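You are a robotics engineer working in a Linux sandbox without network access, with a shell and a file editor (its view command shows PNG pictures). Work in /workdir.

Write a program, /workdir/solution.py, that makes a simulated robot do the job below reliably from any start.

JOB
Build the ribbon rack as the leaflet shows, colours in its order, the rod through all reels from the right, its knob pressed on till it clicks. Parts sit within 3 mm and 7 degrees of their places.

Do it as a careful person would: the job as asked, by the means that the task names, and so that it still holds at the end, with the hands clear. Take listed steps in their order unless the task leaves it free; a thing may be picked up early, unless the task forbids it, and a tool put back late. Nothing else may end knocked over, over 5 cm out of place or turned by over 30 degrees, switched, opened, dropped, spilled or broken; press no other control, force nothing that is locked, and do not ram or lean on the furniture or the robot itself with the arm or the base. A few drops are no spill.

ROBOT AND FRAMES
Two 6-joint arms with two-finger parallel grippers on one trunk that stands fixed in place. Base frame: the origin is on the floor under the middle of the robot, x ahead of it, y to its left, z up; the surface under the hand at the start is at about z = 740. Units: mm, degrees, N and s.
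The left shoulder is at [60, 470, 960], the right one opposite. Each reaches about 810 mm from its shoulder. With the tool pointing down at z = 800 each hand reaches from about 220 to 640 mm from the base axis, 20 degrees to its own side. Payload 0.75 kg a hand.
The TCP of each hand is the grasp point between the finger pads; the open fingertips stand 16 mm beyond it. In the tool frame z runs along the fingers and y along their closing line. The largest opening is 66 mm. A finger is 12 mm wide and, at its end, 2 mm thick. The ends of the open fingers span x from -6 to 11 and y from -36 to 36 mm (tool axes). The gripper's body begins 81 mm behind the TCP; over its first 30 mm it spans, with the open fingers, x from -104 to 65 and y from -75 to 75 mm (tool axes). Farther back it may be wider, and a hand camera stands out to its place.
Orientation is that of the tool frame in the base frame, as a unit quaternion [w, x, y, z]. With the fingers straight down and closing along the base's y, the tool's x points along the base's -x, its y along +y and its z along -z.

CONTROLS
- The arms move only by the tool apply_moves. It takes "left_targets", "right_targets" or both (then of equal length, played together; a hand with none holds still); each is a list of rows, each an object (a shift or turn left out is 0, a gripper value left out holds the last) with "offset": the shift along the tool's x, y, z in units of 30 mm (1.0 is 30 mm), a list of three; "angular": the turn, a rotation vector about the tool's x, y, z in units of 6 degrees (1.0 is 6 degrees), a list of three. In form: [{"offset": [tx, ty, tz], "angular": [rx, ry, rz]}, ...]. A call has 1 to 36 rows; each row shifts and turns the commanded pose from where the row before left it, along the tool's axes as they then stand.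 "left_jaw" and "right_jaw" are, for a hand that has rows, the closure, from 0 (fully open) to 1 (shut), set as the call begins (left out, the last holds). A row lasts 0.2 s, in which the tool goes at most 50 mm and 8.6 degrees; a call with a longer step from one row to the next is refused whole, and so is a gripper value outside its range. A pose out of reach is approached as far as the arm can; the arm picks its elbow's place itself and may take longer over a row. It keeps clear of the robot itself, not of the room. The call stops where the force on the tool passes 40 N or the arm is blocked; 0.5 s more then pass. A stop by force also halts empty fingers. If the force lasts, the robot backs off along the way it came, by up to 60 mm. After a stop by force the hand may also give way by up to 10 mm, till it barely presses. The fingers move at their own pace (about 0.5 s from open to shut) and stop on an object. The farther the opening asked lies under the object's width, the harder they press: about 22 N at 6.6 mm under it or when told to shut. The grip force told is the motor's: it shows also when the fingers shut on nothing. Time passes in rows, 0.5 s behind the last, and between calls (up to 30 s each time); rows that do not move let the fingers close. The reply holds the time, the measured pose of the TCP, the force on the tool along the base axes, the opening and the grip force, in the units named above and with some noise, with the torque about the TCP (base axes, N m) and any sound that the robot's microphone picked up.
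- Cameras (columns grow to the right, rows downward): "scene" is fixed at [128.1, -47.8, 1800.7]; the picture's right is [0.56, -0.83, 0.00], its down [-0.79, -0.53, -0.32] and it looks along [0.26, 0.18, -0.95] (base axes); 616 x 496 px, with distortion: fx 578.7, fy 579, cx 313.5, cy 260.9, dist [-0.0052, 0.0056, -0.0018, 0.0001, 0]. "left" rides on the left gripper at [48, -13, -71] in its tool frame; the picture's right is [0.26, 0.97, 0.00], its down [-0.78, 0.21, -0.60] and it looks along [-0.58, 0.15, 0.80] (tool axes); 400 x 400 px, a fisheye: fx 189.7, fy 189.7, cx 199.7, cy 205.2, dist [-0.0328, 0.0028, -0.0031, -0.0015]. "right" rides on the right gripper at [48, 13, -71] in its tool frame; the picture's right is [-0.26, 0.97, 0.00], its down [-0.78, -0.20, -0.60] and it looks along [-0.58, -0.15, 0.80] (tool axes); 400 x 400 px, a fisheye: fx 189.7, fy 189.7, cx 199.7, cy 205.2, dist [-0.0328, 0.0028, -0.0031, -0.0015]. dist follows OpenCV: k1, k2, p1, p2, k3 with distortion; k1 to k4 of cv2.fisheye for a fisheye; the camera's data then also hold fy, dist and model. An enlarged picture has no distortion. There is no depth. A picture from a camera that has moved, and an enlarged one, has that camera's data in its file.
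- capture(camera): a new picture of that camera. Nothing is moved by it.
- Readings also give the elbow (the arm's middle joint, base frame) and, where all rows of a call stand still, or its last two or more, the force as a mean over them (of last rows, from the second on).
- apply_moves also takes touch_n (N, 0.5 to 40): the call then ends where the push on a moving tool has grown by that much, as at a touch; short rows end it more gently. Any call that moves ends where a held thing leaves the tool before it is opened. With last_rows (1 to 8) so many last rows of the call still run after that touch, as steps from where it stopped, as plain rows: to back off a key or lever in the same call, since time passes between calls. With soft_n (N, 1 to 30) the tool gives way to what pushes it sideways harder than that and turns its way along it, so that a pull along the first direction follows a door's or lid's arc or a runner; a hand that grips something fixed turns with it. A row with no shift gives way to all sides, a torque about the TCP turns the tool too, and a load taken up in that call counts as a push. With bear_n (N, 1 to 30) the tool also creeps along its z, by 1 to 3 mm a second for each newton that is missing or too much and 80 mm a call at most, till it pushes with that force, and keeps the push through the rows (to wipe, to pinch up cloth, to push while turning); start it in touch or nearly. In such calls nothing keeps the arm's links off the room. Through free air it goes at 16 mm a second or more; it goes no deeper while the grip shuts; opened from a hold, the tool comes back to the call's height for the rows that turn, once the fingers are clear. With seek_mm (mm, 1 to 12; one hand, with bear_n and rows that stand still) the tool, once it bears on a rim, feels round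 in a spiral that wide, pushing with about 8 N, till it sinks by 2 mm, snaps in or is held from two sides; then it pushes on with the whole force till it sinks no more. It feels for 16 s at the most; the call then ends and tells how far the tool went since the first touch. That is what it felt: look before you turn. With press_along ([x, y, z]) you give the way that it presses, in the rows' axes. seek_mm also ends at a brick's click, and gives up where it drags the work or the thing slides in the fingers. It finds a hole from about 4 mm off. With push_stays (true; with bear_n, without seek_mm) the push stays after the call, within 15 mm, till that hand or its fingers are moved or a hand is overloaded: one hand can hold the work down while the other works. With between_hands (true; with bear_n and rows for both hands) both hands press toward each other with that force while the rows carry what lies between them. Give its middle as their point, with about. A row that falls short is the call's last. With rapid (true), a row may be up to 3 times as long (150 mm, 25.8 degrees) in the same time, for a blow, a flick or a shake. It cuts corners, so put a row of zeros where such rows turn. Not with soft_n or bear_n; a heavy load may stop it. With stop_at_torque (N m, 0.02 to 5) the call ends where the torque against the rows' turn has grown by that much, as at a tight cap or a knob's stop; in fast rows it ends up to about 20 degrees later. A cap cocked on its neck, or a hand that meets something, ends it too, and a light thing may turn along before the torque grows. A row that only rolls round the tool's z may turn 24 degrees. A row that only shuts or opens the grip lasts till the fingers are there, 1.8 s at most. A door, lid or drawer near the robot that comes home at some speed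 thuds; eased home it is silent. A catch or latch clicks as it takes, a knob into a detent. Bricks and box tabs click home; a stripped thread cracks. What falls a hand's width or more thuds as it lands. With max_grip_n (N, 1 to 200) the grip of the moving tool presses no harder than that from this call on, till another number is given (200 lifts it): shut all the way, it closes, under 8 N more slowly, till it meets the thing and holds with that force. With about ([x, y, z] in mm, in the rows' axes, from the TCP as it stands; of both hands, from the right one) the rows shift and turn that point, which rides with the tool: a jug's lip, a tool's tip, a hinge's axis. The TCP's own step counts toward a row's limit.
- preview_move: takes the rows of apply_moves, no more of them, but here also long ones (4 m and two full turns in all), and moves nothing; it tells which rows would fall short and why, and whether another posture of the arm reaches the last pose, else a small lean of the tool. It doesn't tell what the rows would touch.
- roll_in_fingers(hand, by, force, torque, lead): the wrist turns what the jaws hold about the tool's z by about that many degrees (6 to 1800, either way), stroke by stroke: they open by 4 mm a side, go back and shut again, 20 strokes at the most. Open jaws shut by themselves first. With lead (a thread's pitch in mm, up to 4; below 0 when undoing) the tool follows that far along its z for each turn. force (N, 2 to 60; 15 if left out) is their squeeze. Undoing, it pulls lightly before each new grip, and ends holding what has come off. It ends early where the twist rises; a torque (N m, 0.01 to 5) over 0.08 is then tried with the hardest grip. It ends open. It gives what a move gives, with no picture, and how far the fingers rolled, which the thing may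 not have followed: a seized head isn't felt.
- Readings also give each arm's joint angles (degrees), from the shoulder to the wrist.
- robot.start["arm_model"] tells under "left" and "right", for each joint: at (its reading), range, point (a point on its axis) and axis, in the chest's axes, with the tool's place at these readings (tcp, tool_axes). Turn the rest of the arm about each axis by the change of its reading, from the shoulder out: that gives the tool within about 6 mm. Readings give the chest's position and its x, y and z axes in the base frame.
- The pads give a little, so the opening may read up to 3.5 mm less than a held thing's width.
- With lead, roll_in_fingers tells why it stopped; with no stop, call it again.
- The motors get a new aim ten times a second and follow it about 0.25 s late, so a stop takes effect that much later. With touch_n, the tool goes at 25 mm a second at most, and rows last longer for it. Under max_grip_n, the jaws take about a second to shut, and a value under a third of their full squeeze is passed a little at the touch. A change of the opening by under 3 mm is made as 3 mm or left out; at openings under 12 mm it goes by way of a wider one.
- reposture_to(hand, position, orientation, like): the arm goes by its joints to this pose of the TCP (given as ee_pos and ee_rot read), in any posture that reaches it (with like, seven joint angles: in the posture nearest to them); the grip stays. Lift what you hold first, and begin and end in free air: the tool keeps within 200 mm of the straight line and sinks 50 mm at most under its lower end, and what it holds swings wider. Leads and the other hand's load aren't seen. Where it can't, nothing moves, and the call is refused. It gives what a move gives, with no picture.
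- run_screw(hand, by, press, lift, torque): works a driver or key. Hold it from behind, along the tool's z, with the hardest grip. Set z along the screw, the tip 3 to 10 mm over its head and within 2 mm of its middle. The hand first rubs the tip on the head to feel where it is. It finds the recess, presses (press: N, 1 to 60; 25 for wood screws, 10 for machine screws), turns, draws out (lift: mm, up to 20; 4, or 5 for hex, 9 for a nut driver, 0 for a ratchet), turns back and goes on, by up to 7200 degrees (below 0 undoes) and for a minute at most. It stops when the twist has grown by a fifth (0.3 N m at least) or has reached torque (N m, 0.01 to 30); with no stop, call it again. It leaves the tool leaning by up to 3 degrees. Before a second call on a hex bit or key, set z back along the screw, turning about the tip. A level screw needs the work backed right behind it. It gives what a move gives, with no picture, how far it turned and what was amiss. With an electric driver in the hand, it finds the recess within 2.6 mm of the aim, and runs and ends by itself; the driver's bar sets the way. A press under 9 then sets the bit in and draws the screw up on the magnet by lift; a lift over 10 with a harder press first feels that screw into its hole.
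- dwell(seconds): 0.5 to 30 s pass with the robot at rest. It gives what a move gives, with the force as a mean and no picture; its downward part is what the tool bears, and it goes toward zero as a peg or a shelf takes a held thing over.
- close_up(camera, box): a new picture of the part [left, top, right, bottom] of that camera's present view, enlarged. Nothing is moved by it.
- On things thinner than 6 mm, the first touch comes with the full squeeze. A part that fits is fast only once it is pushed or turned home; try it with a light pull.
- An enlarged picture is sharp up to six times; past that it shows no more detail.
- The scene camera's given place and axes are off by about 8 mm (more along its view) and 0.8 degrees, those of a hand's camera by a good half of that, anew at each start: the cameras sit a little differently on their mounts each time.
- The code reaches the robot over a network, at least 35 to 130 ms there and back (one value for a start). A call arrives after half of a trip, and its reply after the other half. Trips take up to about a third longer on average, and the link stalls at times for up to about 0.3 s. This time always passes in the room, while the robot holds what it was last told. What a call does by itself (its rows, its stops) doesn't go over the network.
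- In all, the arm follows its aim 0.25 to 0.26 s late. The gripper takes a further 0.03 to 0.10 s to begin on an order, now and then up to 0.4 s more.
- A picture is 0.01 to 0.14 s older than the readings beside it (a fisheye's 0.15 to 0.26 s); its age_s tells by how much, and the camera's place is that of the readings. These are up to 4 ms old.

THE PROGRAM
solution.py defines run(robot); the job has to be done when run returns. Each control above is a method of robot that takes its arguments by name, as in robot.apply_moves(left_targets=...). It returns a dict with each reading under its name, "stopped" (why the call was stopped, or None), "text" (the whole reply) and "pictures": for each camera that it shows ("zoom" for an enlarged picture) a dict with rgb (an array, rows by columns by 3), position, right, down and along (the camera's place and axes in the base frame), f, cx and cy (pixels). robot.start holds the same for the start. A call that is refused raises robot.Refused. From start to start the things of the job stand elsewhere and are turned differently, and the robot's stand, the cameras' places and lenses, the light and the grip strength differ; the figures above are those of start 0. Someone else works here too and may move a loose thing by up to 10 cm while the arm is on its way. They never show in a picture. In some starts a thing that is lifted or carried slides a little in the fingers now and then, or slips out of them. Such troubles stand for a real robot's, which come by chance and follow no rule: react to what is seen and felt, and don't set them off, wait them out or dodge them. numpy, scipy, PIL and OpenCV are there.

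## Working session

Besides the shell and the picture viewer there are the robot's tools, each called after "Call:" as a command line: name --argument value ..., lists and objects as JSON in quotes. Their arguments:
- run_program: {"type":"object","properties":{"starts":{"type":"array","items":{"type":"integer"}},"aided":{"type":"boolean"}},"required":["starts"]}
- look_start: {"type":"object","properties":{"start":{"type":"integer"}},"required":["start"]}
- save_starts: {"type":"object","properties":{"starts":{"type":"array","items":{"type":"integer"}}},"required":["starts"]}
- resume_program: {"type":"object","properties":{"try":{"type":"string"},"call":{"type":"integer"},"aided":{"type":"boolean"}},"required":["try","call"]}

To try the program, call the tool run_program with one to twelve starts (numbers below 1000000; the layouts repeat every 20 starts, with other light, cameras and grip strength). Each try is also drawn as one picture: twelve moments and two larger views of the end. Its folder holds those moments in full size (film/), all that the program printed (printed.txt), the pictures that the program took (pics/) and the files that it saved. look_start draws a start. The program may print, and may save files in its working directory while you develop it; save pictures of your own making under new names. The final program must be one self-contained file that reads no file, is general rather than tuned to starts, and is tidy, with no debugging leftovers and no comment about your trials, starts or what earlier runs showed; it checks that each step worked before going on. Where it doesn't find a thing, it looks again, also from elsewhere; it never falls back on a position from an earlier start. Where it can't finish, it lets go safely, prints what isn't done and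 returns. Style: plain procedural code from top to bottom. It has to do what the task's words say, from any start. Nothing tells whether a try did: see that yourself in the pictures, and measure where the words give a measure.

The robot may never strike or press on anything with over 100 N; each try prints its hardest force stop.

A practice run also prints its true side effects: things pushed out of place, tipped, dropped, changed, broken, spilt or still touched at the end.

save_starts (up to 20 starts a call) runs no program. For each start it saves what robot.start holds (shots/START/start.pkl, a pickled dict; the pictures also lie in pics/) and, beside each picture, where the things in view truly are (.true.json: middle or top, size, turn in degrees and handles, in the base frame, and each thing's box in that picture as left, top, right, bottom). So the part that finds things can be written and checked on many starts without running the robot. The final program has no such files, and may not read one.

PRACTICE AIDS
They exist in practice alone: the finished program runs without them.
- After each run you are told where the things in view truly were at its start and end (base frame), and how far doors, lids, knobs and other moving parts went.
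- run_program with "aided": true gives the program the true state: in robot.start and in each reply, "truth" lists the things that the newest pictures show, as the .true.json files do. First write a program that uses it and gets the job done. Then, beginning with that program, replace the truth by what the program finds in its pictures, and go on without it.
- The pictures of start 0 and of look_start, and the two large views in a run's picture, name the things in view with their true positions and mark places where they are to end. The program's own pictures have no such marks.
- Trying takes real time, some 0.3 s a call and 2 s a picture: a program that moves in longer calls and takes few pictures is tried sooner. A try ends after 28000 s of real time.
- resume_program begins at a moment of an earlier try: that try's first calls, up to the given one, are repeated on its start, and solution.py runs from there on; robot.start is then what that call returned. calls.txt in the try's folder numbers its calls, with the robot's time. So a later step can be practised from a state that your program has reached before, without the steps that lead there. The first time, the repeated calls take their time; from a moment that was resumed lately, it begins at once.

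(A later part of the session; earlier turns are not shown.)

```bash
cd /workdir/dev && cat src/move.py src/grip.py src/site.py
```

```text
# ---------------------------------------------------------------- moving
# The joints sag under their load and stick until the command leads them by their friction, so
# each command carries that lead.

class Trouble(Exception):
    """A step did not go as planned."""


def lead_of(hand, q):
    """The lead (radians) that each joint needs against its load, and against its friction."""
    T, points, axes = chain(hand, q)
    weights = [(2, (points[1] + points[2]) / 2, 7.8), (4, (points[2] + points[3]) / 2, 7.8),
               (6, points[3] + 80 * T[:3, 2], 6.9)]
    load = sum(np.sum(np.cross(at - points, -EZ * newtons) * axes, axis=1) * (np.arange(6) < last)
               for last, at, newtons in weights) / 1000
    sag = -load * [0, 0.162, 0.14, 0.8, 0.45, 0]
    friction = np.array([0.06, 0.1, 0.1, 0.16, 0.16, 0.16]) + np.abs(load) * [0, 0.095, 0.11, 0, 0, 0]
    return np.radians(sag), np.radians(friction)


def reading_for(w, hand, T):
    """The joint readings at which the tool truly has the pose T."""
    return joints_for(hand, T @ inv(w["value"][hand]))[0] - w["value"][hand + " joints"]


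def room_at(hand, T):
    """How many mm of reach are left at a tool pose; below 0 where it is out of reach."""
    q, left = joints_for(hand, T)
    inside = np.degrees(np.minimum(q - JOINT_RANGE[:, 0], JOINT_RANGE[:, 1] - q)) - [6, 4, 8, 8, 6, 12]
    return min(left - 3, 3 * inside[[0, 1, 3, 4, 5]].min(), 3 * (np.degrees(q[4]) - 15), 3 * (168 - np.degrees(q[2])))


def rows_through(w, hand, aims):
    rows = []
    for T in aims:
        d = six(inv(w["aim"][hand]) @ T)
        n = int(max(np.linalg.norm(d[:3]) / 48, np.degrees(np.linalg.norm(d[3:])) / 8.3)) + 1
        start = w["aim"][hand]
        for k in range(1, n + 1):
            step = six(inv(w["aim"][hand]) @ start @ small(d * k / n))
            rows.append({"offset": (step[:3] / 30).tolist(), "angular": (np.degrees(step[3:]) / 6).tolist()})
            w["aim"][hand] = w["aim"][hand] @ small(step)
    return rows


def anchor(w, hand):
    """Commands the pose that the hand has, so that the commanded pose is known again."""
    q = w["joints"][hand] + lead_of(hand, w["joints"][hand])[0]
    T = chain(hand, q)[0]
    take_reply(w, w["robot"].reposture_to(hand=hand, position=T[:3, 3].tolist(), orientation=to_quat(T[:3, :3]),
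                                          like=w["reply"][hand + "_joint angles"]))
    w["aim"][hand] = T


def command(w, joints, **options):
    """Plays lists of commanded joint angles, one list for each hand that moves."""
    rows = {hand: rows_through(w, hand, [chain(hand, q)[0] for q in qs]) for hand, qs in joints.items()}
    count = max(len(r) for r in rows.values())
    for first in range(0, count, 36):
        targets = {hand + "_targets": (r + [{"offset": [0, 0, 0]}] * count)[first:min(first + 36, count)]
                   for hand, r in rows.items()}
        take_reply(w, w["robot"].apply_moves(**targets, **options))
        why = w["reply"]["stopped"]
        if why:
            for hand in joints:
                anchor(w, hand)
            raise Trouble(why)


def commanded(w, hand):
    return joints_for(hand, w["aim"][hand])[0]


def led(w, hand, path):
    """Commands that take the joints along a path of readings."""
    last, result = w["joints"][hand], []
    sag, friction = lead_of(hand, last)
    strain = np.clip((commanded(w, hand) - last - sag) / friction, -1, 1)
    for q in path:
        sag, friction = lead_of(hand, q)
        strain = np.clip(strain + (q - last) / np.radians(0.06), -1, 1)
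        result.append(q + sag + strain * friction)
        last = q
    return result


def glide(hand, start, goal, stride):
    """Tool poses from one to another. In a wide swing the wrist goes straight and its joints turn evenly."""
    qa, qb = joints_for(hand, start)[0], joints_for(hand, goal)[0]
    twist = rotvec(start[:3, :3].T @ goal[:3, :3])
    swing = max(np.abs(qb - qa)[3:].max(), np.linalg.norm(twist))
    n = int(max(np.linalg.norm(goal[:3, 3] - start[:3, 3]) / stride, np.degrees(swing) / 7.5)) + 1
    poses = []
    for s in np.arange(1, n + 1) / n:
        T = pose(start[:3, 3] + s * (goal[:3, 3] - start[:3, 3]), start[:3, :3] @ rot(s * twist))
        if swing > 0.8:
            T[:3, :3] = chain(hand, qa + s * (qb - qa))[0][:3, :3]
            T[:2, 3] += HAND * (T[:2, 2] - start[:2, 2] - s * (goal[:2, 2] - start[:2, 2]))
        poses.append(T)
    return poses


def track(hand, start, goals, stride):
    """Tool poses, one a row, through the goals, with a pause at each."""
    poses = []
    for goal in goals:
        poses += glide(hand, poses[-1] if poses else start, goal, stride) + [goal]
    return poses


def jaw_option(hand, width):
    return {} if width is None else {hand + "_jaw": float(np.clip(1 - width / 66, 0, 1))}


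def follow(w, hand, poses, width=None):
    if min(room_at(hand, T) for T in poses) < min(-2, room_at(hand, where(w, hand))):
        raise Trouble("a place is out of the %s hand's reach" % hand)
    command(w, {hand: led(w, hand, [reading_for(w, hand, T) for T in poses])}, **jaw_option(hand, width))


def move(w, hand, goals, speed=60.0, width=None):
    follow(w, hand, track(hand, where(w, hand), goals, 0.2 * speed), width)


def set_jaw(w, hand, width):
    command(w, {hand: [commanded(w, hand)] * 4}, **jaw_option(hand, width))


def raised(T, mm):
    return shift(z=mm) @ T


def drawn_in(hand, T):
    """The pose, moved level towards the shoulder as far as its reach asks for."""
    inward = unit((SHOULDER[hand] - T[:3, 3] + HAND * T[:3, 2]) * [1, 1, 0])
    while -150 < joints_for(hand, T)[1] < 8:
        T = pose(2 * inward) @ T
    return T


def lifted(hand, T, mm):
    """The pose raised by so many mm, or by as many as the arm allows."""
    poses = (drawn_in(hand, raised(T, z)) for z in np.linspace(mm, 0, 12))
    return next((U for U in poses if room_at(hand, U) > 0), T)


def travel(w, hand, goal, width=None, margin=16.0):
    """Goes to a pose in free air, no higher than the things on the way ask for."""
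    start, others = where(w, hand), in_the_way(w, hand)
    wide = max(opening(w, hand), width or 0)

    def free(T):
        bodies = load_of(w, hand, T, wide)
        return min(gap(bodies, others, margin), over_table(bodies))

    limits, best = (free(start) - 1.5, free(goal) - 1.5), (-np.inf, None)
    for rise in (0, 12, 25, 40, 55, 70, 90, 115, 145):
        level = max(start[2, 3], goal[2, 3]) + rise
        vias = [lifted(hand, T, level - T[2, 3]) for T in (start, goal)]
        poses = track(hand, start, [T for T, end in zip(vias, (start, goal)) if T[2, 3] > end[2, 3] + 1] + [goal], 30)
        worst = min(room_at(hand, T) for T in poses) - min(0, room_at(hand, start))
        for a, b in zip([start] + poses, poses):
            for T in glide(hand, a, b, 10):
                need = min(limit + 0.5 * np.linalg.norm(T[:2, 3] - end[:2, 3]) for limit, end in zip(limits, (start, goal)))
                worst = min(worst, free(T) - min(need, margin - 1))
            if worst < best[0]:
                break
        if worst > best[0]:
            best = (worst, poses)
        if worst >= 0:
            break
    if best[0] < -8:
        raise Trouble("the %s hand has no free way" % hand)
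    follow(w, hand, best[1], width)


def miss(w, hand, goal, point):
    """How far a point of the tool is from where it is at the goal (mm), and the turn left (radians)."""
    here = where(w, hand)
    return apply(goal, point) - apply(here, point), rotvec(goal[:3, :3] @ here[:3, :3].T)


def settle(w, hand, goal, frame, limits, point=PINCH, degrees=1.2, tries=8):
    """Works a point of the tool to within limits (mm along a frame's axes) of its goal, in small steps
    of as few joints as will do. The wrist, which moves in jumps, is left alone while it can be."""
    scale = frame[:3, :3].T / np.array(limits, float)[:, None]
    for left in range(tries, -1, -1):
        off, twist = miss(w, hand, goal, point)
        turned = np.degrees(np.linalg.norm(twist)) > degrees
        if np.abs(scale @ off).max() < 1 and not turned:
            return True
        if not left:
            return False
        q = w["joints"][hand]
        T, points, axes = chain(hand, q)
        levers = np.cross(axes, apply(T, point) - points)
        step = np.zeros(6)
        if turned:
            step = reading_for(w, hand, goal) - q
            step[np.abs(step) < np.radians([0.04, 0.1, 0.1, 0.25, 0.25, 0.25])] = 0
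        else:
            for group in ([0], [2], [0, 2], [1], [0, 1], [1, 2], [0, 1, 2]):
                A = scale @ levers[group].T
                amounts = np.linalg.solve(A.T @ A + 2e3 * np.eye(len(group)), A.T @ scale @ off)
                if np.abs(scale @ off - A @ amounts).max() < 0.7 or len(group) == 3:
                    step[group] = amounts
                    break
        sag, friction = lead_of(hand, q)
        aim, way = commanded(w, hand), np.sign(step)
        strain = np.maximum(way * (aim - q - sag), 0.7 * friction)
        command(w, {hand: [np.where(way != 0, q + sag + way * strain + 0.75 * step, aim)] * 2})


# ---------------------------------------------------------------- gripping

THICKNESS = {"base": 42.0, "end": 9.0, "divider": 4.0, "reel": 55.0, "rod": 24.0, "knob": 24.0, "bar": 12.0}
GRIP_SLIP = spread_of([0.8, 0.2, 0.8], [0.6, 2.5, 0.6])


def tool_turn(yaw, tilt):
    """The tool pointing down and then tipped towards yaw; the camera is on the side it is tipped away from."""
    return turn(EZ, yaw) @ turn(EY, 180 - tilt)


def grip_at(point, yaw, tilt):
    return shift(*point) @ tool_turn(yaw, tilt) @ shift(*-PINCH)


def look(w, hand, points, names, margin=0.08):
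    """Takes a picture of some points and tells which of the things named it shows."""
    view = snap(w, hand, points, margin)
    return [observe(w, hand, [view], name) for name in names]


def blocking(w, hand, T):
    """The share of the table that an arm hides from the scene camera."""
    joints = np.vstack([chain(hand, joints_for(hand, T)[0])[1][1:4], T[:3, 3]])
    eye = where(w, "scene camera")[:3, 3]
    arm, rays = np.linspace(joints[:-1], joints[1:], 6).reshape(-1, 3) - eye, WORKTOP[::37] - eye
    return np.mean(np.linalg.norm(np.cross(rays[:, None], arm), axis=2).min(axis=1) < 75 * np.linalg.norm(rays, axis=1))


def park(w, hand):
    """Takes a hand out of the way, unless it holds something."""
    outer, inner = (shift(x, y * SIDE[hand], 1060) @ tool_turn(yaw * SIDE[hand], 0) for x, y, yaw in ((215, 530, 20), (110, 270, -70)))
    goal = inner if blocking(w, hand, inner) < blocking(w, hand, outer) - 0.12 else outer
    if not held(w, hand) and np.linalg.norm((where(w, hand) - goal)[:3, 3]) > 60:
        travel(w, hand, goal, 66)


def viewpoints(w, hand, point, distance=125, also=()):
    """Free tool poses from which a hand's camera sees a point, the plainest postures first."""
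    others = in_the_way(w, hand) + list(also)
    poses = [shift(*point) @ tool_turn(yaw, tilt) @ shift(-15, 0, -distance)
             for yaw in range(-180, 180, 20) for tilt in (-20, 0, 20, 40)]
    poses = [T for T in poses if min(room_at(hand, T), room_at(hand, raised(T, 30))) > 8 and gap(load_of(w, hand, T, 66), others) >= 30]
    return sorted(poses, key=lambda T: np.abs(joints_for(hand, T)[0] - [0, 0, 0, 0, 1.2, 0])[3:].sum())


def watch(w, hand, point, direction, also=(), distances=(135, 170)):
    """Takes a hand's camera to where it sees a point most nearly along a direction."""
    poses = [T for distance in distances for T in viewpoints(w, hand, point, distance, also)]
    if not poses:
        raise Trouble("the %s hand has no place to look from" % hand)
    travel(w, hand, max(poses, key=lambda T: unit(point - apply(T, w["mount"][hand][:3, 3])) @ unit(direction)), 66)


def calibrate(w, hand, name):
    """Learns a hand's errors from its own fingers and from a thing seen in several postures."""
    if not look(w, hand, apply(where(w, hand), box_corners((0, 10), (-36, 36), (-15, 16))), [hand])[0]:
        raise Trouble("the %s camera does not show the fingers" % hand)
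    poses, used = viewpoints(w, hand, where(w, name)[:3, 3] + 15 * EZ), []
    for _ in range(4):
        wrists = [joints_for(hand, T)[0][3:] * [1.5, 2, 0.7] for T in poses]
        k = int(np.argmax([min((np.linalg.norm(q - u) for u in used), default=0) for q in wrists]))
        travel(w, hand, poses[k], 66, margin=30)
        used.append(wrists[k])
        if not look(w, hand, corners_of(w, name), [name], 0.12)[0]:
            raise Lost(name)


class Lost(Trouble):
    """A thing is not where it was thought to be."""


def firm(w, hand, name):
    thick = THICKNESS[kind_of(name)]
    return max(1.0, thick - 6) < opening(w, hand) < thick + 4


def slip_of(w, name):
    """How a thing may shift between the fingers, in the thing's own frame."""
    A = seen_from(shift(*-PINCH) @ w["value"][name])
    return A @ GRIP_SLIP @ A.T


def see_held(w, camera, view, name):
    """Finds how a thing now sits in the fingers."""
    for size in (0.5, 8):
        loosen(w, name, size * slip_of(w, name))
        if observe(w, camera, [view], name):
            return True
    return False


def check_grip(w, hand):
    name = held(w, hand)
    if not firm(w, hand, name):
        hang(w, name, None, where(w, name), spread_of(40, 45))
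        raise Lost(name)


def grasp(w, hand, name, grip, clear, limits=(1.5, 1.5, 1.5), hover=45):
    """Closes a hand on a thing. The grip is the tool's pose in the thing's frame."""
    width = min(66, THICKNESS[kind_of(name)] + 2 * clear)
    names = [w["parent"][name], name] if w["parent"][name] else [name]
    for height in (hover, 0):
        goal = raised(where(w, name) @ grip, height)
        if height:
            travel(w, hand, goal, width)
        else:
            move(w, hand, [raised(goal, hover - 12), goal])
        if not look(w, hand, corners_of(w, name), names, 0.2)[-1]:
            move(w, hand, [raised(where(w, hand), hover - height)])
            raise Lost(name)
    settle(w, hand, where(w, name) @ grip, where(w, hand), limits)
    set_jaw(w, hand, 0)
    if not firm(w, hand, name):
        set_jaw(w, hand, width)
        move(w, hand, [raised(where(w, hand), hover)])
        raise Lost(name)
    hang(w, name, hand, between(w, hand, name), spread_of(0.5, 0.5))


def release(w, hand, clear, parent=None):
    name = held(w, hand)
    hang(w, name, parent, between(w, parent, name), spread_of(1.5, 1.5))
    set_jaw(w, hand, min(66, THICKNESS[kind_of(name)] + 2 * clear))


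def jostle(w, name, mm=1.0, degrees=0.6):
    """Allows for a thing having slid on the table."""
    loosen(w, name, upright_spread(where(w, name), mm, 0.02, 0.01, degrees))


def carrying(w, hand, T):
    """The tool pose at which the thing in a hand has the pose T."""
    return T @ inv(w["value"][held(w, hand)])


def best_grip(w, hand, name, grips, goals, clear):
    """Of the grips, and of the poses that the thing may be given, the pair that leaves most room.
    Both come in order of preference."""
    width = min(66, THICKNESS[kind_of(name)] + 2 * clear)
    others = standing(w, (name,))

    def ease(T):
        room = min(room_at(hand, T), room_at(hand, raised(T, 45)))
        if room < 0:
            return room - 100
        bodies = gripper(T, width)
        return min(room / 2, 8) + 3 * min(gap(bodies, others, 5), over_table(bodies) + 2)

    best = (-np.inf, None, None)
    for i, grip in enumerate(grips):
        taking = ease(where(w, name) @ grip) - 0.05 * i
        for k, goal in enumerate(goals):
            if taking - 0.05 * k > best[0]:
                score = min(taking, ease(goal @ grip) - 0.05 * i) - 0.05 * k
                best = max(best, (score, grip, goal), key=lambda option: option[0])
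    return best


# ---------------------------------------------------------------- a place to build in

RACK_WORK = {
    "left": [grip_at((80, 0, 120), 90, 33), grip_at((-80, 0, 120), 90, 33), grip_at((-110, ROD_Y, 80), 180, -50)] + [
        shift(x, ROD_Y, 122) @ turn(EX, 15) @ grip_at((0, 0, 0), 0, tilt) for x, tilt in ((62, 15), (0, 10), (-62, 0))],
    "right": [grip_at((95, ROD_Y, 80), 180, 25), grip_at((300, ROD_Y, 80), 180, 25), grip_at((0, NOTCH_Y, 120), 180, 20)]}


def flat_pose(x, y, yaw):
    return shift(x, y, TABLE) @ turn(EZ, yaw)


def choose_site(w):
    """A pose for the base where both hands can work on it, clear of the small parts if that can be had."""
    now = where(w, "base")
    grid = np.array([(now[0, 3], now[1, 3], yaw_of(now))] + [
        (x, y, yaw) for x in range(290, 500, 10) for y in range(-140, 150, 10) for yaw in range(-135, -65, 5)])
    c, s = np.cos(np.radians(grid[:, 2:])), np.sin(np.radians(grid[:, 2:]))

    def placed(points):
        points = np.asarray(points, float)
        return np.stack([grid[:, :1] + c * points[:, 0] - s * points[:, 1],
                         grid[:, 1:2] + s * points[:, 0] + c * points[:, 1], TABLE + points[:, 2] + 0 * c], axis=2)

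    def distance(name, xs, ys):
        points = apply(where(w, name), body_of(name)["skin"][::3])
        dx, dy = points[:, 0] - grid[:, :1], points[:, 1] - grid[:, 1:2]
        x, y = c * dx + s * dy, c * dy - s * dx
        return np.maximum(np.maximum(xs[0] - x, x - xs[1]), np.maximum(ys[0] - y, y - ys[1])).min(axis=1)

    room = np.min([ARM_REACH - np.linalg.norm(placed([apply(T, -HAND * EZ) for T in poses]) - SHOULDER[hand], axis=2).max(axis=1)
                   for hand, poses in RACK_WORK.items()], axis=0)
    free = np.min([distance(name, (-100, 100), (-58, 58)) for name in ("stand", "cradle", "rest", "rod")], axis=0)
    loose = {name: distance(name, (-100, 100), (-58, 58)) < 20 for name in ("knob", "bar")}
    inside = on_table(w, placed(level_frame((-85, 85), (-43, 43), 0))).min(axis=1)
    score = np.minimum(free, 30) - 5 * np.maximum(14 - free, 0) - 10 * loose["knob"] - 14 * loose["bar"]
    score += 2 * np.minimum(inside, 0) - 0.01 * np.linalg.norm(grid[:, :2] - now[:2, 3], axis=1)
    score[0] += 10 + 10 * loose["knob"][0] + 14 * loose["bar"][0]
    worth, best = lambda room: np.minimum(room, 28) - 3 * np.maximum(12 - room, 0), (-np.inf, None)
    for k in np.argsort(-score - worth(room)):
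        if score[k] + worth(room[k]) < best[0]:
            break
        left = min(room_at(hand, flat_pose(*grid[k]) @ T) for hand, poses in RACK_WORK.items() for T in poses)
        if left > 0 and score[k] + worth(left) > best[0]:
            best = (score[k] + worth(left), k)
    if best[1] is None:
        raise Trouble("there is no place for the base")
    return flat_pose(*grid[best[1]]) if best[1] else None


def remaining(T, site):
    return np.linalg.norm(T[:2, 3] - site[:2, 3]) + abs(wrap(yaw_of(T) - yaw_of(site)))


def base_way(w, hand, grip, site, others):
    """The poses through which a grip slides the base as near to its site as it can."""
    now = where(w, "base")
    start, end = np.array([*now[:2, 3], yaw_of(now)]), np.array([*site[:2, 3], yaw_of(site)])
    end[2] = start[2] + wrap(end[2] - start[2])
    spins = (0, -360 * np.sign(end[2] - start[2])) if abs(end[2] - start[2]) > 120 else (0,)
    asides = sorted(((dx, dy) for dx in (0, -30, 30, -60, 60) for dy in (0, -35, 35, -70, -105)), key=np.linalg.norm)
    ways = [[end]] + [[(*end[:2] + aside, start[2]), (*end[:2] + aside, end[2] + spin), end + (0, 0, spin)]
                      for aside in asides for spin in spins]
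    near, best = min(12, gap([(BODIES["base"], now)], others) - 1), [now]
    for way in ways:
        stops, poses = np.array([start] + way), []
        for a, b in zip(stops, stops[1:]):
            n = int(max(np.linalg.norm(b[:2] - a[:2]) / 10, abs(b[2] - a[2]) / 5)) + 1
            poses += [flat_pose(*(a + (b - a) * k / n)) for k in range(1, n + 1)]
        for k, T in enumerate(poses):
            if room_at(hand, T @ grip) < 4 or gap([(BODIES["base"], T)] + gripper(T @ grip, 42), others, 13) < near:
                break
            if remaining(T, site) < remaining(best[-1], site):
                best = poses[:k + 1]
        if remaining(best[-1], site) < 1:
            break
    return best


def plan_base_move(w, site, but=()):
    """How far from the site the base is left, the hand, its grip across a pair of ribs, and the way."""
    now, others, plans = where(w, "base"), standing(w, ("base",) + but), []
    for x in (0, 31, -31, 62, -62):
        for tilt in (10, 20, 0, -10, 30, -20, 38, -30):
            for hand in SIDE:
                for yaw in (0, 180):
                    height = BASE_TOP + 5.2 * abs(np.sin(np.radians(tilt)))
                    grip = shift(x, ROD_Y, height) @ tool_turn(yaw, tilt) @ shift(-PINCH[0], 0, -16)
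                    if min(room_at(hand, raised(now @ grip, z)) for z in (0, 45)) > 8 and gap(gripper(now @ grip, 58), others) > 10:
                        poses = base_way(w, hand, grip, site, others)
                        plans.append((remaining(poses[-1], site), hand, grip, poses))
                        if plans[-1][0] < 1:
                            return plans[-1]
        if len(plans) > 5:
            break
    return min(plans, key=lambda plan: plan[0], default=(np.inf, None, None, None))


def slide_base(w, hand, grip, poses):
    """The base is too heavy to be carried far out, so the hand only takes some of its weight."""
    grasp(w, hand, "base", raised(grip, -0.5), 8, (3, 2, 1))
    grip = inv(w["value"]["base"])
    follow(w, hand, [raised(T, 8) @ grip for T in [where(w, "base")] + poses + poses[-1:]])
    check_grip(w, hand)
    move(w, hand, [poses[-1] @ grip], 30)
    release(w, hand, 8)
    T = where(w, "base")
    T = flat_pose(*T[:2, 3], yaw_of(T))
    hang(w, "base", None, T, upright_spread(T, 4, 0.3, 0.1, 3))
    move(w, hand, [lifted(hand, where(w, hand), 70)], 100, 66)
    if not look(w, hand, corners_of(w, "base"), ["base"], 0.12)[0]:
        raise Lost("base")


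def ready(w, hand):
    """Gets the other hand out of the way. Tells whether this hand's errors were learnt before; if not, learns them."""
    park(w, other_hand(hand))
    if hand in w["calibrated"]:
        return True
    calibrate(w, hand, next(name for name in ("base", "stand", "rest") if len(viewpoints(w, hand, where(w, name)[:3, 3])) > 5))
    w["calibrated"].append(hand)
    return False


SMALL_GRIPS = {"knob": [turn(EY, -90) @ grip_at((0, 0, 1), yaw, tilt) for tilt in (15, 30) for yaw in range(-180, 180, 30)],
               "bar": [grip_at((0, 0, 2.5), yaw, tilt) for tilt in (10, 20, 0, 30, -10) for yaw in (0, 180)]}


def set_aside(w, name, swept):
    """Puts the knob or the bar down on a free spot where it is handy later on."""
    now, later = where(w, name), "left" if name == "knob" else "right"
    others = standing(w, (name,)) + swept
    spots = []
    for x in range(230, 540, 20):
        for y in range(-340, 440, 20):
            for spin in (0,) if name == "knob" else (0, 30, -30, 60, -60, 90):
                T = shift(x - now[0, 3], y - now[1, 3]) @ pose(now[:3, 3]) @ turn(EZ, spin) @ pose(R=now[:3, :3])
                reach = ARM_REACH - np.linalg.norm(T[:3, 3] + HAND * EZ - SHOULDER[later])
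                if on_table(w, T[:3, 3]) > 10 and 20 < reach < 330:
                    spots.append((gap([(body_of(name), T)], others, 55) - 0.04 * np.linalg.norm(T[:3, 3] - now[:3, 3]), len(spots), T))
    for _, _, T in sorted(spots, reverse=True)[:30]:
        for hand in (later, other_hand(later)):
            score, grip, _ = best_grip(w, hand, name, SMALL_GRIPS[name], [T], 10)
            if score > 15:
                ready(w, hand)
                grasp(w, hand, name, grip, 10)
                move(w, hand, [raised(where(w, hand), 30)])
                travel(w, hand, raised(carrying(w, hand, T), 25))
                check_grip(w, hand)
                move(w, hand, [raised(carrying(w, hand, T), -1.5)], 30)
                release(w, hand, 10)
                hang(w, name, None, T, upright_spread(T, 3, 0.3, 0.1, 2))
                move(w, hand, [raised(where(w, hand), 45)])
                if not look(w, hand, corners_of(w, name), [name], 0.15)[0]:
                    raise Lost(name)
                return
    raise Trouble("there is no free spot for the " + name)


def lay_base(w):
    """Brings the base to where both hands reach it, with its front towards the robot."""
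    for _ in range(10):
        site = choose_site(w)
        if site is None:
            return
        far = remaining(where(w, "base"), site)
        left, hand, grip, poses = plan_base_move(w, site)
        if left > max(far / 3, 10):
            left, hand, grip, poses = plan_base_move(w, site, ("knob", "bar"))
        if left > far - 5:
            raise Trouble("no hand can bring the base within reach")
        swept = [(BODIES["base"], T) for T in poses[::3] + [poses[-1], site]]
        in_way = [name for name in ("knob", "bar") if gap([(body_of(name), where(w, name))], swept) < 10]
        if in_way:
            set_aside(w, in_way[0], swept)
        elif ready(w, hand):
            slide_base(w, hand, grip, poses)
    raise Trouble("the base did not get to its place")
```

```bash
cd /workdir/dev && cat src/steps.py src/truth.py src/x6.py src/x9.py
```

```text
# ---------------------------------------------------------------- putting the parts in

def in_rack(w, hand, T):
    """The tool pose at which the part in a hand has the pose T in the rack."""
    return carrying(w, hand, where(w, "base") @ T)


def take(w, hand, name, grips, goals, clear, limits):
    """Lifts a part with the grip that suits one of its poses in the rack best, and returns that pose."""
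    ready(w, hand)
    anchor(w, hand)
    base = where(w, "base")
    score, grip, goal = best_grip(w, hand, name, grips, [base @ T for T in goals], clear)
    if score < -10:
        raise Trouble("the %s hand cannot get at the %s" % (hand, name))
    grasp(w, hand, name, grip, clear, limits)
    move(w, hand, [raised(where(w, hand), 30)], 40)
    check_grip(w, hand)
    return inv(base) @ goal


def rolled(w, hand, seat, rise):
    """The seat of the round part in a hand, rolled so that the hand comes from above, as far as it can reach."""
    def worth(T):
        _, back, down = (T @ inv(w["value"][held(w, hand)]))[:3, 2] * [1, 1, -1]
        return min(room_at(hand, raised(in_rack(w, hand, T), rise)), 15) - 20 * abs(np.arctan2(back, down))

    return max((seat @ turn(EX, a) for a in range(-180, 180, 4)), key=worth)


def see_work(w, hand, corners, names=(), camera=None):
    """Looks at a part of the rack, and at how the part in the hand stands to it."""
    check_grip(w, hand)
    name, camera = held(w, hand), camera or hand
    view = snap(w, camera, apply(where(w, "base"), corners))
    if not observe(w, camera, [view], "base"):
        raise Lost("base")
    if not see_held(w, camera, view, name):
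        raise Trouble("the camera does not show the %s in the fingers" % name)
    for other in names:
        observe(w, camera, [view], other)


def line_up(w, hand, T, point, limits, degrees=1.2):
    """Brings a point of the part in a hand to where it is when the part has the pose T in the rack."""
    return settle(w, hand, in_rack(w, hand, T), where(w, "base"), limits, apply(w["value"][held(w, hand)], point), degrees)


def check_seat(w, hand, name, spread, corners):
    """Looks at a part that was let go, and returns how it stands to its seat."""
    jostle(w, "base")
    hang(w, name, "base", w["value"][name], spread)
    if not all(look(w, hand, apply(where(w, "base"), corners), ["base", name])):
        raise Lost(name)
    return inv(SEAT[name]) @ w["value"][name]


def seat_plate(w, name):
    """Sets an end or a divider in its slot: the front corner goes in first and finds the slot's end."""
    hand, seat = "left", SEAT[name]
    half, height, lean = (46, 66, 4) if kind_of(name) == "end" else (30, 62, 6)
    corner, foot = -half * EY, np.array([-half * EY, half * EY])
    region = box_corners(seat[0, 3] + np.array([-45, 45]), (-58, 50), (0, 75))

    def leaning(back, depth, degrees=lean):
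        return seat @ shift(0, back - half, BASE_TOP - SLOT_FLOOR - depth) @ turn(EX, degrees) @ shift(y=half)

    if held(w, hand) != name:
        take(w, hand, name, [grip_at((0, 0, height), 90, tilt) for tilt in (22, 28, 34, 16, 40)], [leaning(3, 0)], 8, (2, 1, 2))
    travel(w, hand, in_rack(w, hand, leaning(3, -30)))
    for _ in range(4):
        see_work(w, hand, region)
        move(w, hand, [in_rack(w, hand, leaning(3, -6))], 40)
        see_work(w, hand, region)
        line_up(w, hand, leaning(3, -5), corner, (0.6, 1.5, 3))
        move(w, hand, [in_rack(w, hand, T) for T in (
            leaning(3, 5), leaning(-1.5, 5.5), leaning(-1, 8, 0), leaning(0, 11.5, 0))], 20)
        jostle(w, "base")
        loosen(w, name, 3 * slip_of(w, name))
        see_work(w, hand, region)
        if apply(between(w, "base", name), foot)[:, 2].max() < SLOT_FLOOR + 4.5:
            break
        move(w, hand, [raised(where(w, hand), 25)], 40)
    else:
        raise Trouble("the %s does not go into its slot" % name)
    release(w, hand, 6, "base")
    move(w, hand, [raised(where(w, hand), 40), drawn_in(hand, where(w, "base") @ shift(20, 0, 45) @ between(w, "base", hand))])
    w["value"][name] = seat
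    off = check_seat(w, hand, name, spread_of([0.3, 0.7, 2], [3, 1.5, 0.4]), region)
    if apply(off, foot)[:, 2].max() > 2.5:
        raise Trouble("the %s is not down in its slot" % name)


REEL_GRIPS = {"reel 0": ((3, -5), (3, 0), (3, 5), (4, 10)), "reel 4": ((-3, 15), (-3, 20), (-3, 10))}


def seat_reel(w, name):
    """Lowers a reel, held across its width, between its two plates."""
    hand, seat = "left", SEAT[name]
    x = seat[0, 3]
    plates = [n for n in SEAT if kind_of(n) in ("end", "divider") and abs(SEAT[n][0, 3] - x) < 20]
    region = box_corners((x - 45, x + 45), (-58, 58), (0, 110))
    if held(w, hand) != name:
        ways = REEL_GRIPS.get(name, ((0, 8), (0, 14), (0, 0), (0, -8)))
        grips = [turn(EX, lean) @ grip_at((dx, 0, 1), 0, tilt) for dx, tilt in ways for lean in (0, 10, 20, -10)]
        take(w, hand, name, grips, [seat @ turn(EX, a) for a in (0, 10, -10, 20, -20)], 8, (1.5, 1, 1.5))
    seat = rolled(w, hand, seat, 85)
    travel(w, hand, in_rack(w, hand, raised(seat, 85)))
    for _ in range(4):
        see_work(w, hand, region, plates)
        move(w, hand, [in_rack(w, hand, raised(seat, 70))], 40)
        see_work(w, hand, region, plates)
        faces = [apply(w["value"][n], [THICKNESS[kind_of(n)] / 2 * np.sign(x - SEAT[n][0, 3]), 0, 73])[0] for n in plates]
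        above = shift(np.mean(faces) - x) @ seat
        line_up(w, hand, raised(above, 69), -29 * seat[2, :3], (0.6, 2, 4))
        move(w, hand, [in_rack(w, hand, raised(above, 50))], 25)
        see_work(w, hand, region)
        if between(w, "base", name)[2, 3] < REEL_Z + 55:
            break
        move(w, hand, [raised(where(w, hand), 22)], 40)
    else:
        raise Trouble("the %s does not go between its plates" % name)
    move(w, hand, [in_rack(w, hand, raised(seat, 25))], 30)
    move(w, hand, [in_rack(w, hand, raised(seat, -0.5))], 30)
    release(w, hand, 8, "base")
    move(w, hand, [where(w, hand) @ shift(z=-15), lifted(hand, where(w, hand) @ shift(z=-15), 45)])
    w["value"][name] = SEAT[name]
    off = check_seat(w, hand, name, spread_of([1, 1.5, 2], [0.01, 1.5, 1.5]), region)
    if np.abs(off[:3, 3]).max() > 3:
        raise Trouble("the %s does not sit on its ribs" % name)


def rattle(w):
    """Allows for the rack having been touched: the ends lean in their slots, and the base slides."""
    jostle(w, "base")
    for name in ("end 0", "end 1"):
        loosen(w, name, spread_of([0.2, 0.2, 0.1], [0.05, 2, 0.1]))


ROD_TIP = -ROD_LENGTH * EX
ROD_GRIPS = [turn(EX, lean) @ grip_at((9, 0, 0), 180, tilt) for lean in (0, 15, -15) for tilt in (25, 15, 35)]


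def rod_tip(w):
    return apply(between(w, "base", "rod"), ROD_TIP)


def thread_rod(w, name):
    """Holds the rod by its head and feeds it through the rack from the right, a bay at a time."""
    hand = "right"
    if held(w, hand) != name:
        take(w, hand, name, ROD_GRIPS, [SEAT[name] @ turn(EX, a) for a in (0, 15, -15)], 9, (1.5, 1.5, 1.5))
    seat = rolled(w, hand, SEAT[name], 0)

    def tip_at(x, dy=0.0, dz=0.0):
        return shift(x + ROD_LENGTH - seat[0, 3], dy, dz) @ seat

    def see_tip():
        rattle(w)
        see_work(w, hand, box_corners((0, rod_tip(w)[0] + 150), (-58, 58), (0, 84)), ["end 1"], "left")
        if rod_tip(w)[0] > 60:
            look(w, hand, apply(where(w, "base"), box_corners((84, 150), (-30, 58), (0, 84))), ["end 1", name])

    travel(w, hand, in_rack(w, hand, tip_at(115, 0, 10)))
    base = where(w, "base")
    watch(w, "left", apply(base, (80, ROD_Y, ROD_Z)), base[:3, :3] @ [0.1, 1, -0.7], gripper(in_rack(w, hand, seat), 42))
    see_tip()
    for _ in range(5):
        move(w, hand, [in_rack(w, hand, tip_at(92))], 30)
        see_tip()
        line_up(w, hand, tip_at(91), ROD_TIP, (3, 1, 1), 0.8)
        move(w, hand, [in_rack(w, hand, tip_at(72, 0, 1))], 20)
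        see_tip()
        if rod_tip(w)[0] < 78:
            break
    else:
        raise Trouble("the rod does not find the first hole")
    drift = np.zeros(2)
    for x in (56, 31, 0, -31, -62, -102):
        for aside in ((0, 0.5), (0, 2.5), (2, 1), (-2, 1), (0, -2)):
            move(w, hand, [in_rack(w, hand, tip_at(x, *(aside - drift)))], 20)
            jostle(w, "base", 3, 1)
            if not look(w, "left", corners_of(w, "base"), ["base"])[0]:
                raise Lost("base")
            if rod_tip(w)[0] < x + 6:
                drift += 0.7 * ((between(w, "base", name) - seat)[1:3, 3] - aside)
                break
            move(w, hand, [in_rack(w, hand, tip_at(rod_tip(w)[0] + 10))], 20)
        else:
            raise Trouble("the rod does not get through")
    rattle(w)
    watch(w, "left", apply(base, (-95, ROD_Y, ROD_Z)), base[:3, :3] @ [0.3, 1, -0.7])
    see_work(w, hand, box_corners((-110, -30), (-58, 58), (0, 84)), ["end 0"], "left")
    if between(w, "base", name)[0, 3] > seat[0, 3] + 2.5:
        raise Trouble("the rod is not home")


STIFFNESS = np.array([1.35, 4.3, 4.1, 1.15, 2.1, 0.2])
MOST_LEAD = np.radians(7.1)


def squeeze(w, pushes, bias):
    """One step of pressing: each hand is kept at a pose and leads it by as much as its force takes.
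    Tells whether the arms could press harder."""
    aims, spare = {}, True
    for hand, (goal, force) in pushes.items():
        q = reading_for(w, hand, goal)
        T, points, axes = chain(hand, q)
        lead = np.radians(np.cross(axes, apply(T, PINCH) - points) @ force / 1000 / STIFFNESS)
        bias[hand] = bias[hand] + 0.5 * (q - w["joints"][hand])
        share = min(1, MOST_LEAD / np.abs(lead + bias[hand] + q - w["joints"][hand]).max())
        aims[hand] = [q + lead_of(hand, q)[0] + share * lead + bias[hand]] * 3
        spare = spare and share > 0.85
    command(w, aims)
    return spare


def press_knob(w, name):
    """Sets the knob on the rod's tip and presses it home against the right hand, which holds the rod's head."""
    hand = "left"
    region = box_corners((-130, -30), (-58, 58), (0, 84))
    if held(w, hand) != name:
        grips = [turn(EY, -90) @ grip_at((0, 0, 2), yaw, tilt) for tilt in (42, 38, 34) for yaw in range(-180, 180, 15)]
        take(w, hand, name, grips, [SEAT[name] @ turn(EX, a) for a in range(-180, 180, 15)], 10, (1.5, 1.5, 1.5))
    seat = rolled(w, hand, SEAT[name], 20)
    travel(w, hand, in_rack(w, hand, shift(-35, 0, 15) @ seat))
    for x in (-26, -19):
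        see_work(w, hand, region, ["end 0", "rod"])
        move(w, hand, [in_rack(w, hand, shift(x) @ seat)], 30)
    see_work(w, hand, region, ["end 0", "rod"])
    line_up(w, hand, shift(-19) @ seat, 10 * EX, (2.5, 0.9, 0.9))
    move(w, hand, [in_rack(w, hand, shift(-2) @ seat)], 15)
    rattle(w)
    see_work(w, hand, region, ["end 0"])
    axis, holding = where(w, "base")[:3, 0], where(w, "right")
    bias = {h: np.zeros(6) for h in SIDE}
    for force in range(2, 29, 2):
        along = between(w, "base", name)[0, 3] - seat[0, 3]
        pushes = {hand: (in_rack(w, hand, shift(along) @ seat), force * axis), "right": (holding, -force * axis)}
        spare = squeeze(w, pushes, bias)
        clicked = any(sound in w["reply"]["text"] for sound in ("snap", "click"))
        if clicked or not spare:
            break
    command(w, {h: led(w, h, [w["joints"][h]] * 3) for h in SIDE})
    if not clicked:
        raise Trouble("the knob does not click home")
    release(w, hand, 8, "base")
    hang(w, name, "rod", inv(SEAT["rod"]) @ SEAT[name], spread_of([0.2, 0.5, 0.5], [0.01, 1, 1]))
    move(w, hand, [where(w, hand) @ shift(z=-30)])


def centre_rod(w):
    """The rod drags the reels and tips the plates. It is run to the left stop, where all lie the same
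    way, and then drawn back to the middle."""
    base, reels = where(w, "base"), REELS
    region = box_corners((-110, 100), (-58, 58), (0, 84))
    watch(w, "left", apply(base, (-30, ROD_Y, ROD_Z)), base[:3, :3] @ [0.1, 1, -1.5])
    for x in (-3.5, 0.3, 0.3, None):
        jostle(w, "base", 2, 0.7)
        rattle(w)
        for name in reels:
            hang(w, name, "base", SEAT[name], spread_of([2, 0.7, 0.7], [0.01, 1.5, 1.5]))
        see_work(w, "right", region, ["knob", "end 0", "end 1"] + reels, "left")
        if x is not None:
            step = x + SEAT["knob"][0, 3] - between(w, "base", "knob")[0, 3]
            settle(w, "right", pose(step * base[:3, 0]) @ where(w, "right"), base, (0.6, 3, 3), degrees=3, tries=5)
    release(w, "right", 8, "base")
    move(w, "right", [where(w, "right") @ shift(z=-30)])


def lay_bar(w, name):
    """Lays the guide bar in the notches of the two ends."""
    hand = "right"
    region = box_corners((-100, 100), (-58, 20), (0, 100))
    if held(w, hand) != name:
        grips = [grip_at((0, 0, 2.5), yaw, tilt) for tilt in (15, 25, 5, 35) for yaw in (0, 180)]
        take(w, hand, name, grips, [SEAT[name], SEAT[name] @ turn(EZ, 180)], 9, (3, 1.5, 1.5))
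    seat = max((SEAT[name], SEAT[name] @ turn(EZ, 180)), key=lambda T: room_at(hand, in_rack(w, hand, T)))
    travel(w, hand, in_rack(w, hand, raised(seat, 35)))
    for _ in range(4):
        see_work(w, hand, region, ["end 0", "end 1"])
        move(w, hand, [in_rack(w, hand, raised(seat, 18))], 30)
        see_work(w, hand, region, ["end 0", "end 1"])
        line_up(w, hand, raised(seat, 18), np.zeros(3), (0.8, 0.7, 3), 0.8)
        move(w, hand, [in_rack(w, hand, raised(seat, -1))], 20)
        see_work(w, hand, region)
        if apply(between(w, "base", name), [80 * EX, -80 * EX])[:, 2].max() < seat[2, 3] + 4:
            break
        move(w, hand, [raised(where(w, hand), 25)], 40)
    else:
        raise Trouble("the bar does not go into its notches")
    release(w, hand, 4, "base")
    move(w, hand, [lifted(hand, where(w, hand), 50)])
    w["value"][name] = seat
    check_seat(w, hand, name, spread_of([2, 1, 2], [1, 1, 0.5]), region)


# ======== DEV ONLY: start from the truth
def init_truth(w,things,rest=None):
    tr={}
    for t in things: tr.setdefault(t['name'],[]).append(t)
    def put(name,T): hang(w,name,None,T,upright_spread(T,2,.2,.1,1))
    t=tr['ribbon rack base'][0]; put('base',flat_pose(*t['centre'][:2],t['yaw']))
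    ends=sorted(tr['rack end'],key=lambda t:-t['centre'][1])
    S=flat_pose(*np.mean([t['centre'][:2] for t in ends],0),ends[0]['yaw']); put('stand',S)
    for n,x in zip(['end 0','divider 3','divider 2','divider 1','divider 0','end 1'],range(-100,101,40)):
        hang(w,n,'stand',shift(x,0,6),spread_of([.3,.7,.1],[.1,.4,.3]))
    R={c:np.array(tr[c+' satin reel'][0]['centre'],float) for c in RIBBONS}
    order=sorted(R,key=lambda c:-R[c][1]); d=R[order[-1]]-R[order[0]]
    put('cradle',flat_pose(*R[order[2]][:2],np.degrees(np.arctan2(d[1],d[0]))))
    for k,c in enumerate(order): hang(w,'reel %d'%RIBBONS.index(c),'cradle',shift(54*k-108,0,38),spread_of([1,.4,.3],[.01,.5,1]))
    t=tr['rod knob'][0]; put('knob',shift(*t['centre'])@turn(EY,90))
    t=tr['reel rod'][0]; T=shift(*t['centre'])@turn(EZ,t['yaw']-90)@shift(83); put('rod',T)
    put('rest',T@shift(-70,-30,-20))
    t=tr['guide bar'][0]; put('bar',shift(*t['centre'])@turn(EZ,t['yaw']))
    w['colour']=dict(zip(REELS,RIBBONS))
    w['patch']=ConvexHull(np.vstack([corners_of(w,n)[:,:2] for n in w['things']])).equations


def run(robot):
    w = new_world(robot)
    init_truth(w, robot.start['truth'])
    for hand in SIDE:
        anchor(w, hand)
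    try:
        lay_base(w)
        dbg('BASE', where(w,'base')[:3,3], yaw_of(where(w,'base')))
        for name in ("end 1", "end 0", "divider 0", "divider 1", "divider 2", "divider 3"):
            dbg('STEP', name); save_world(w)
            seat_plate(w, name)
        for c in BAY_X:
            dbg('STEP', c); save_world(w)
            seat_reel(w, "reel " + c)
        for name, step in (("rod", thread_rod), ("knob", press_knob), ("centre", lambda w,n: centre_rod(w)), ("bar", lay_bar)):
            dbg('STEP', name); save_world(w)
            step(w, name)
        park(w, 'left'); park(w, 'right')
        print('all done')
    except Trouble as e:
        dbg('TROUBLE', repr(e)); print('TROUBLE', repr(e), _N[0])


def run(robot):
    w = new_world(robot)
    for hand in SIDE:
        anchor(w, hand)
    try:
        survey(w)
        save_world(w)
        print('ok', _N[0])
    except Trouble as e:
        dbg('TROUBLE', repr(e)); print('TROUBLE', repr(e), _N[0])
```

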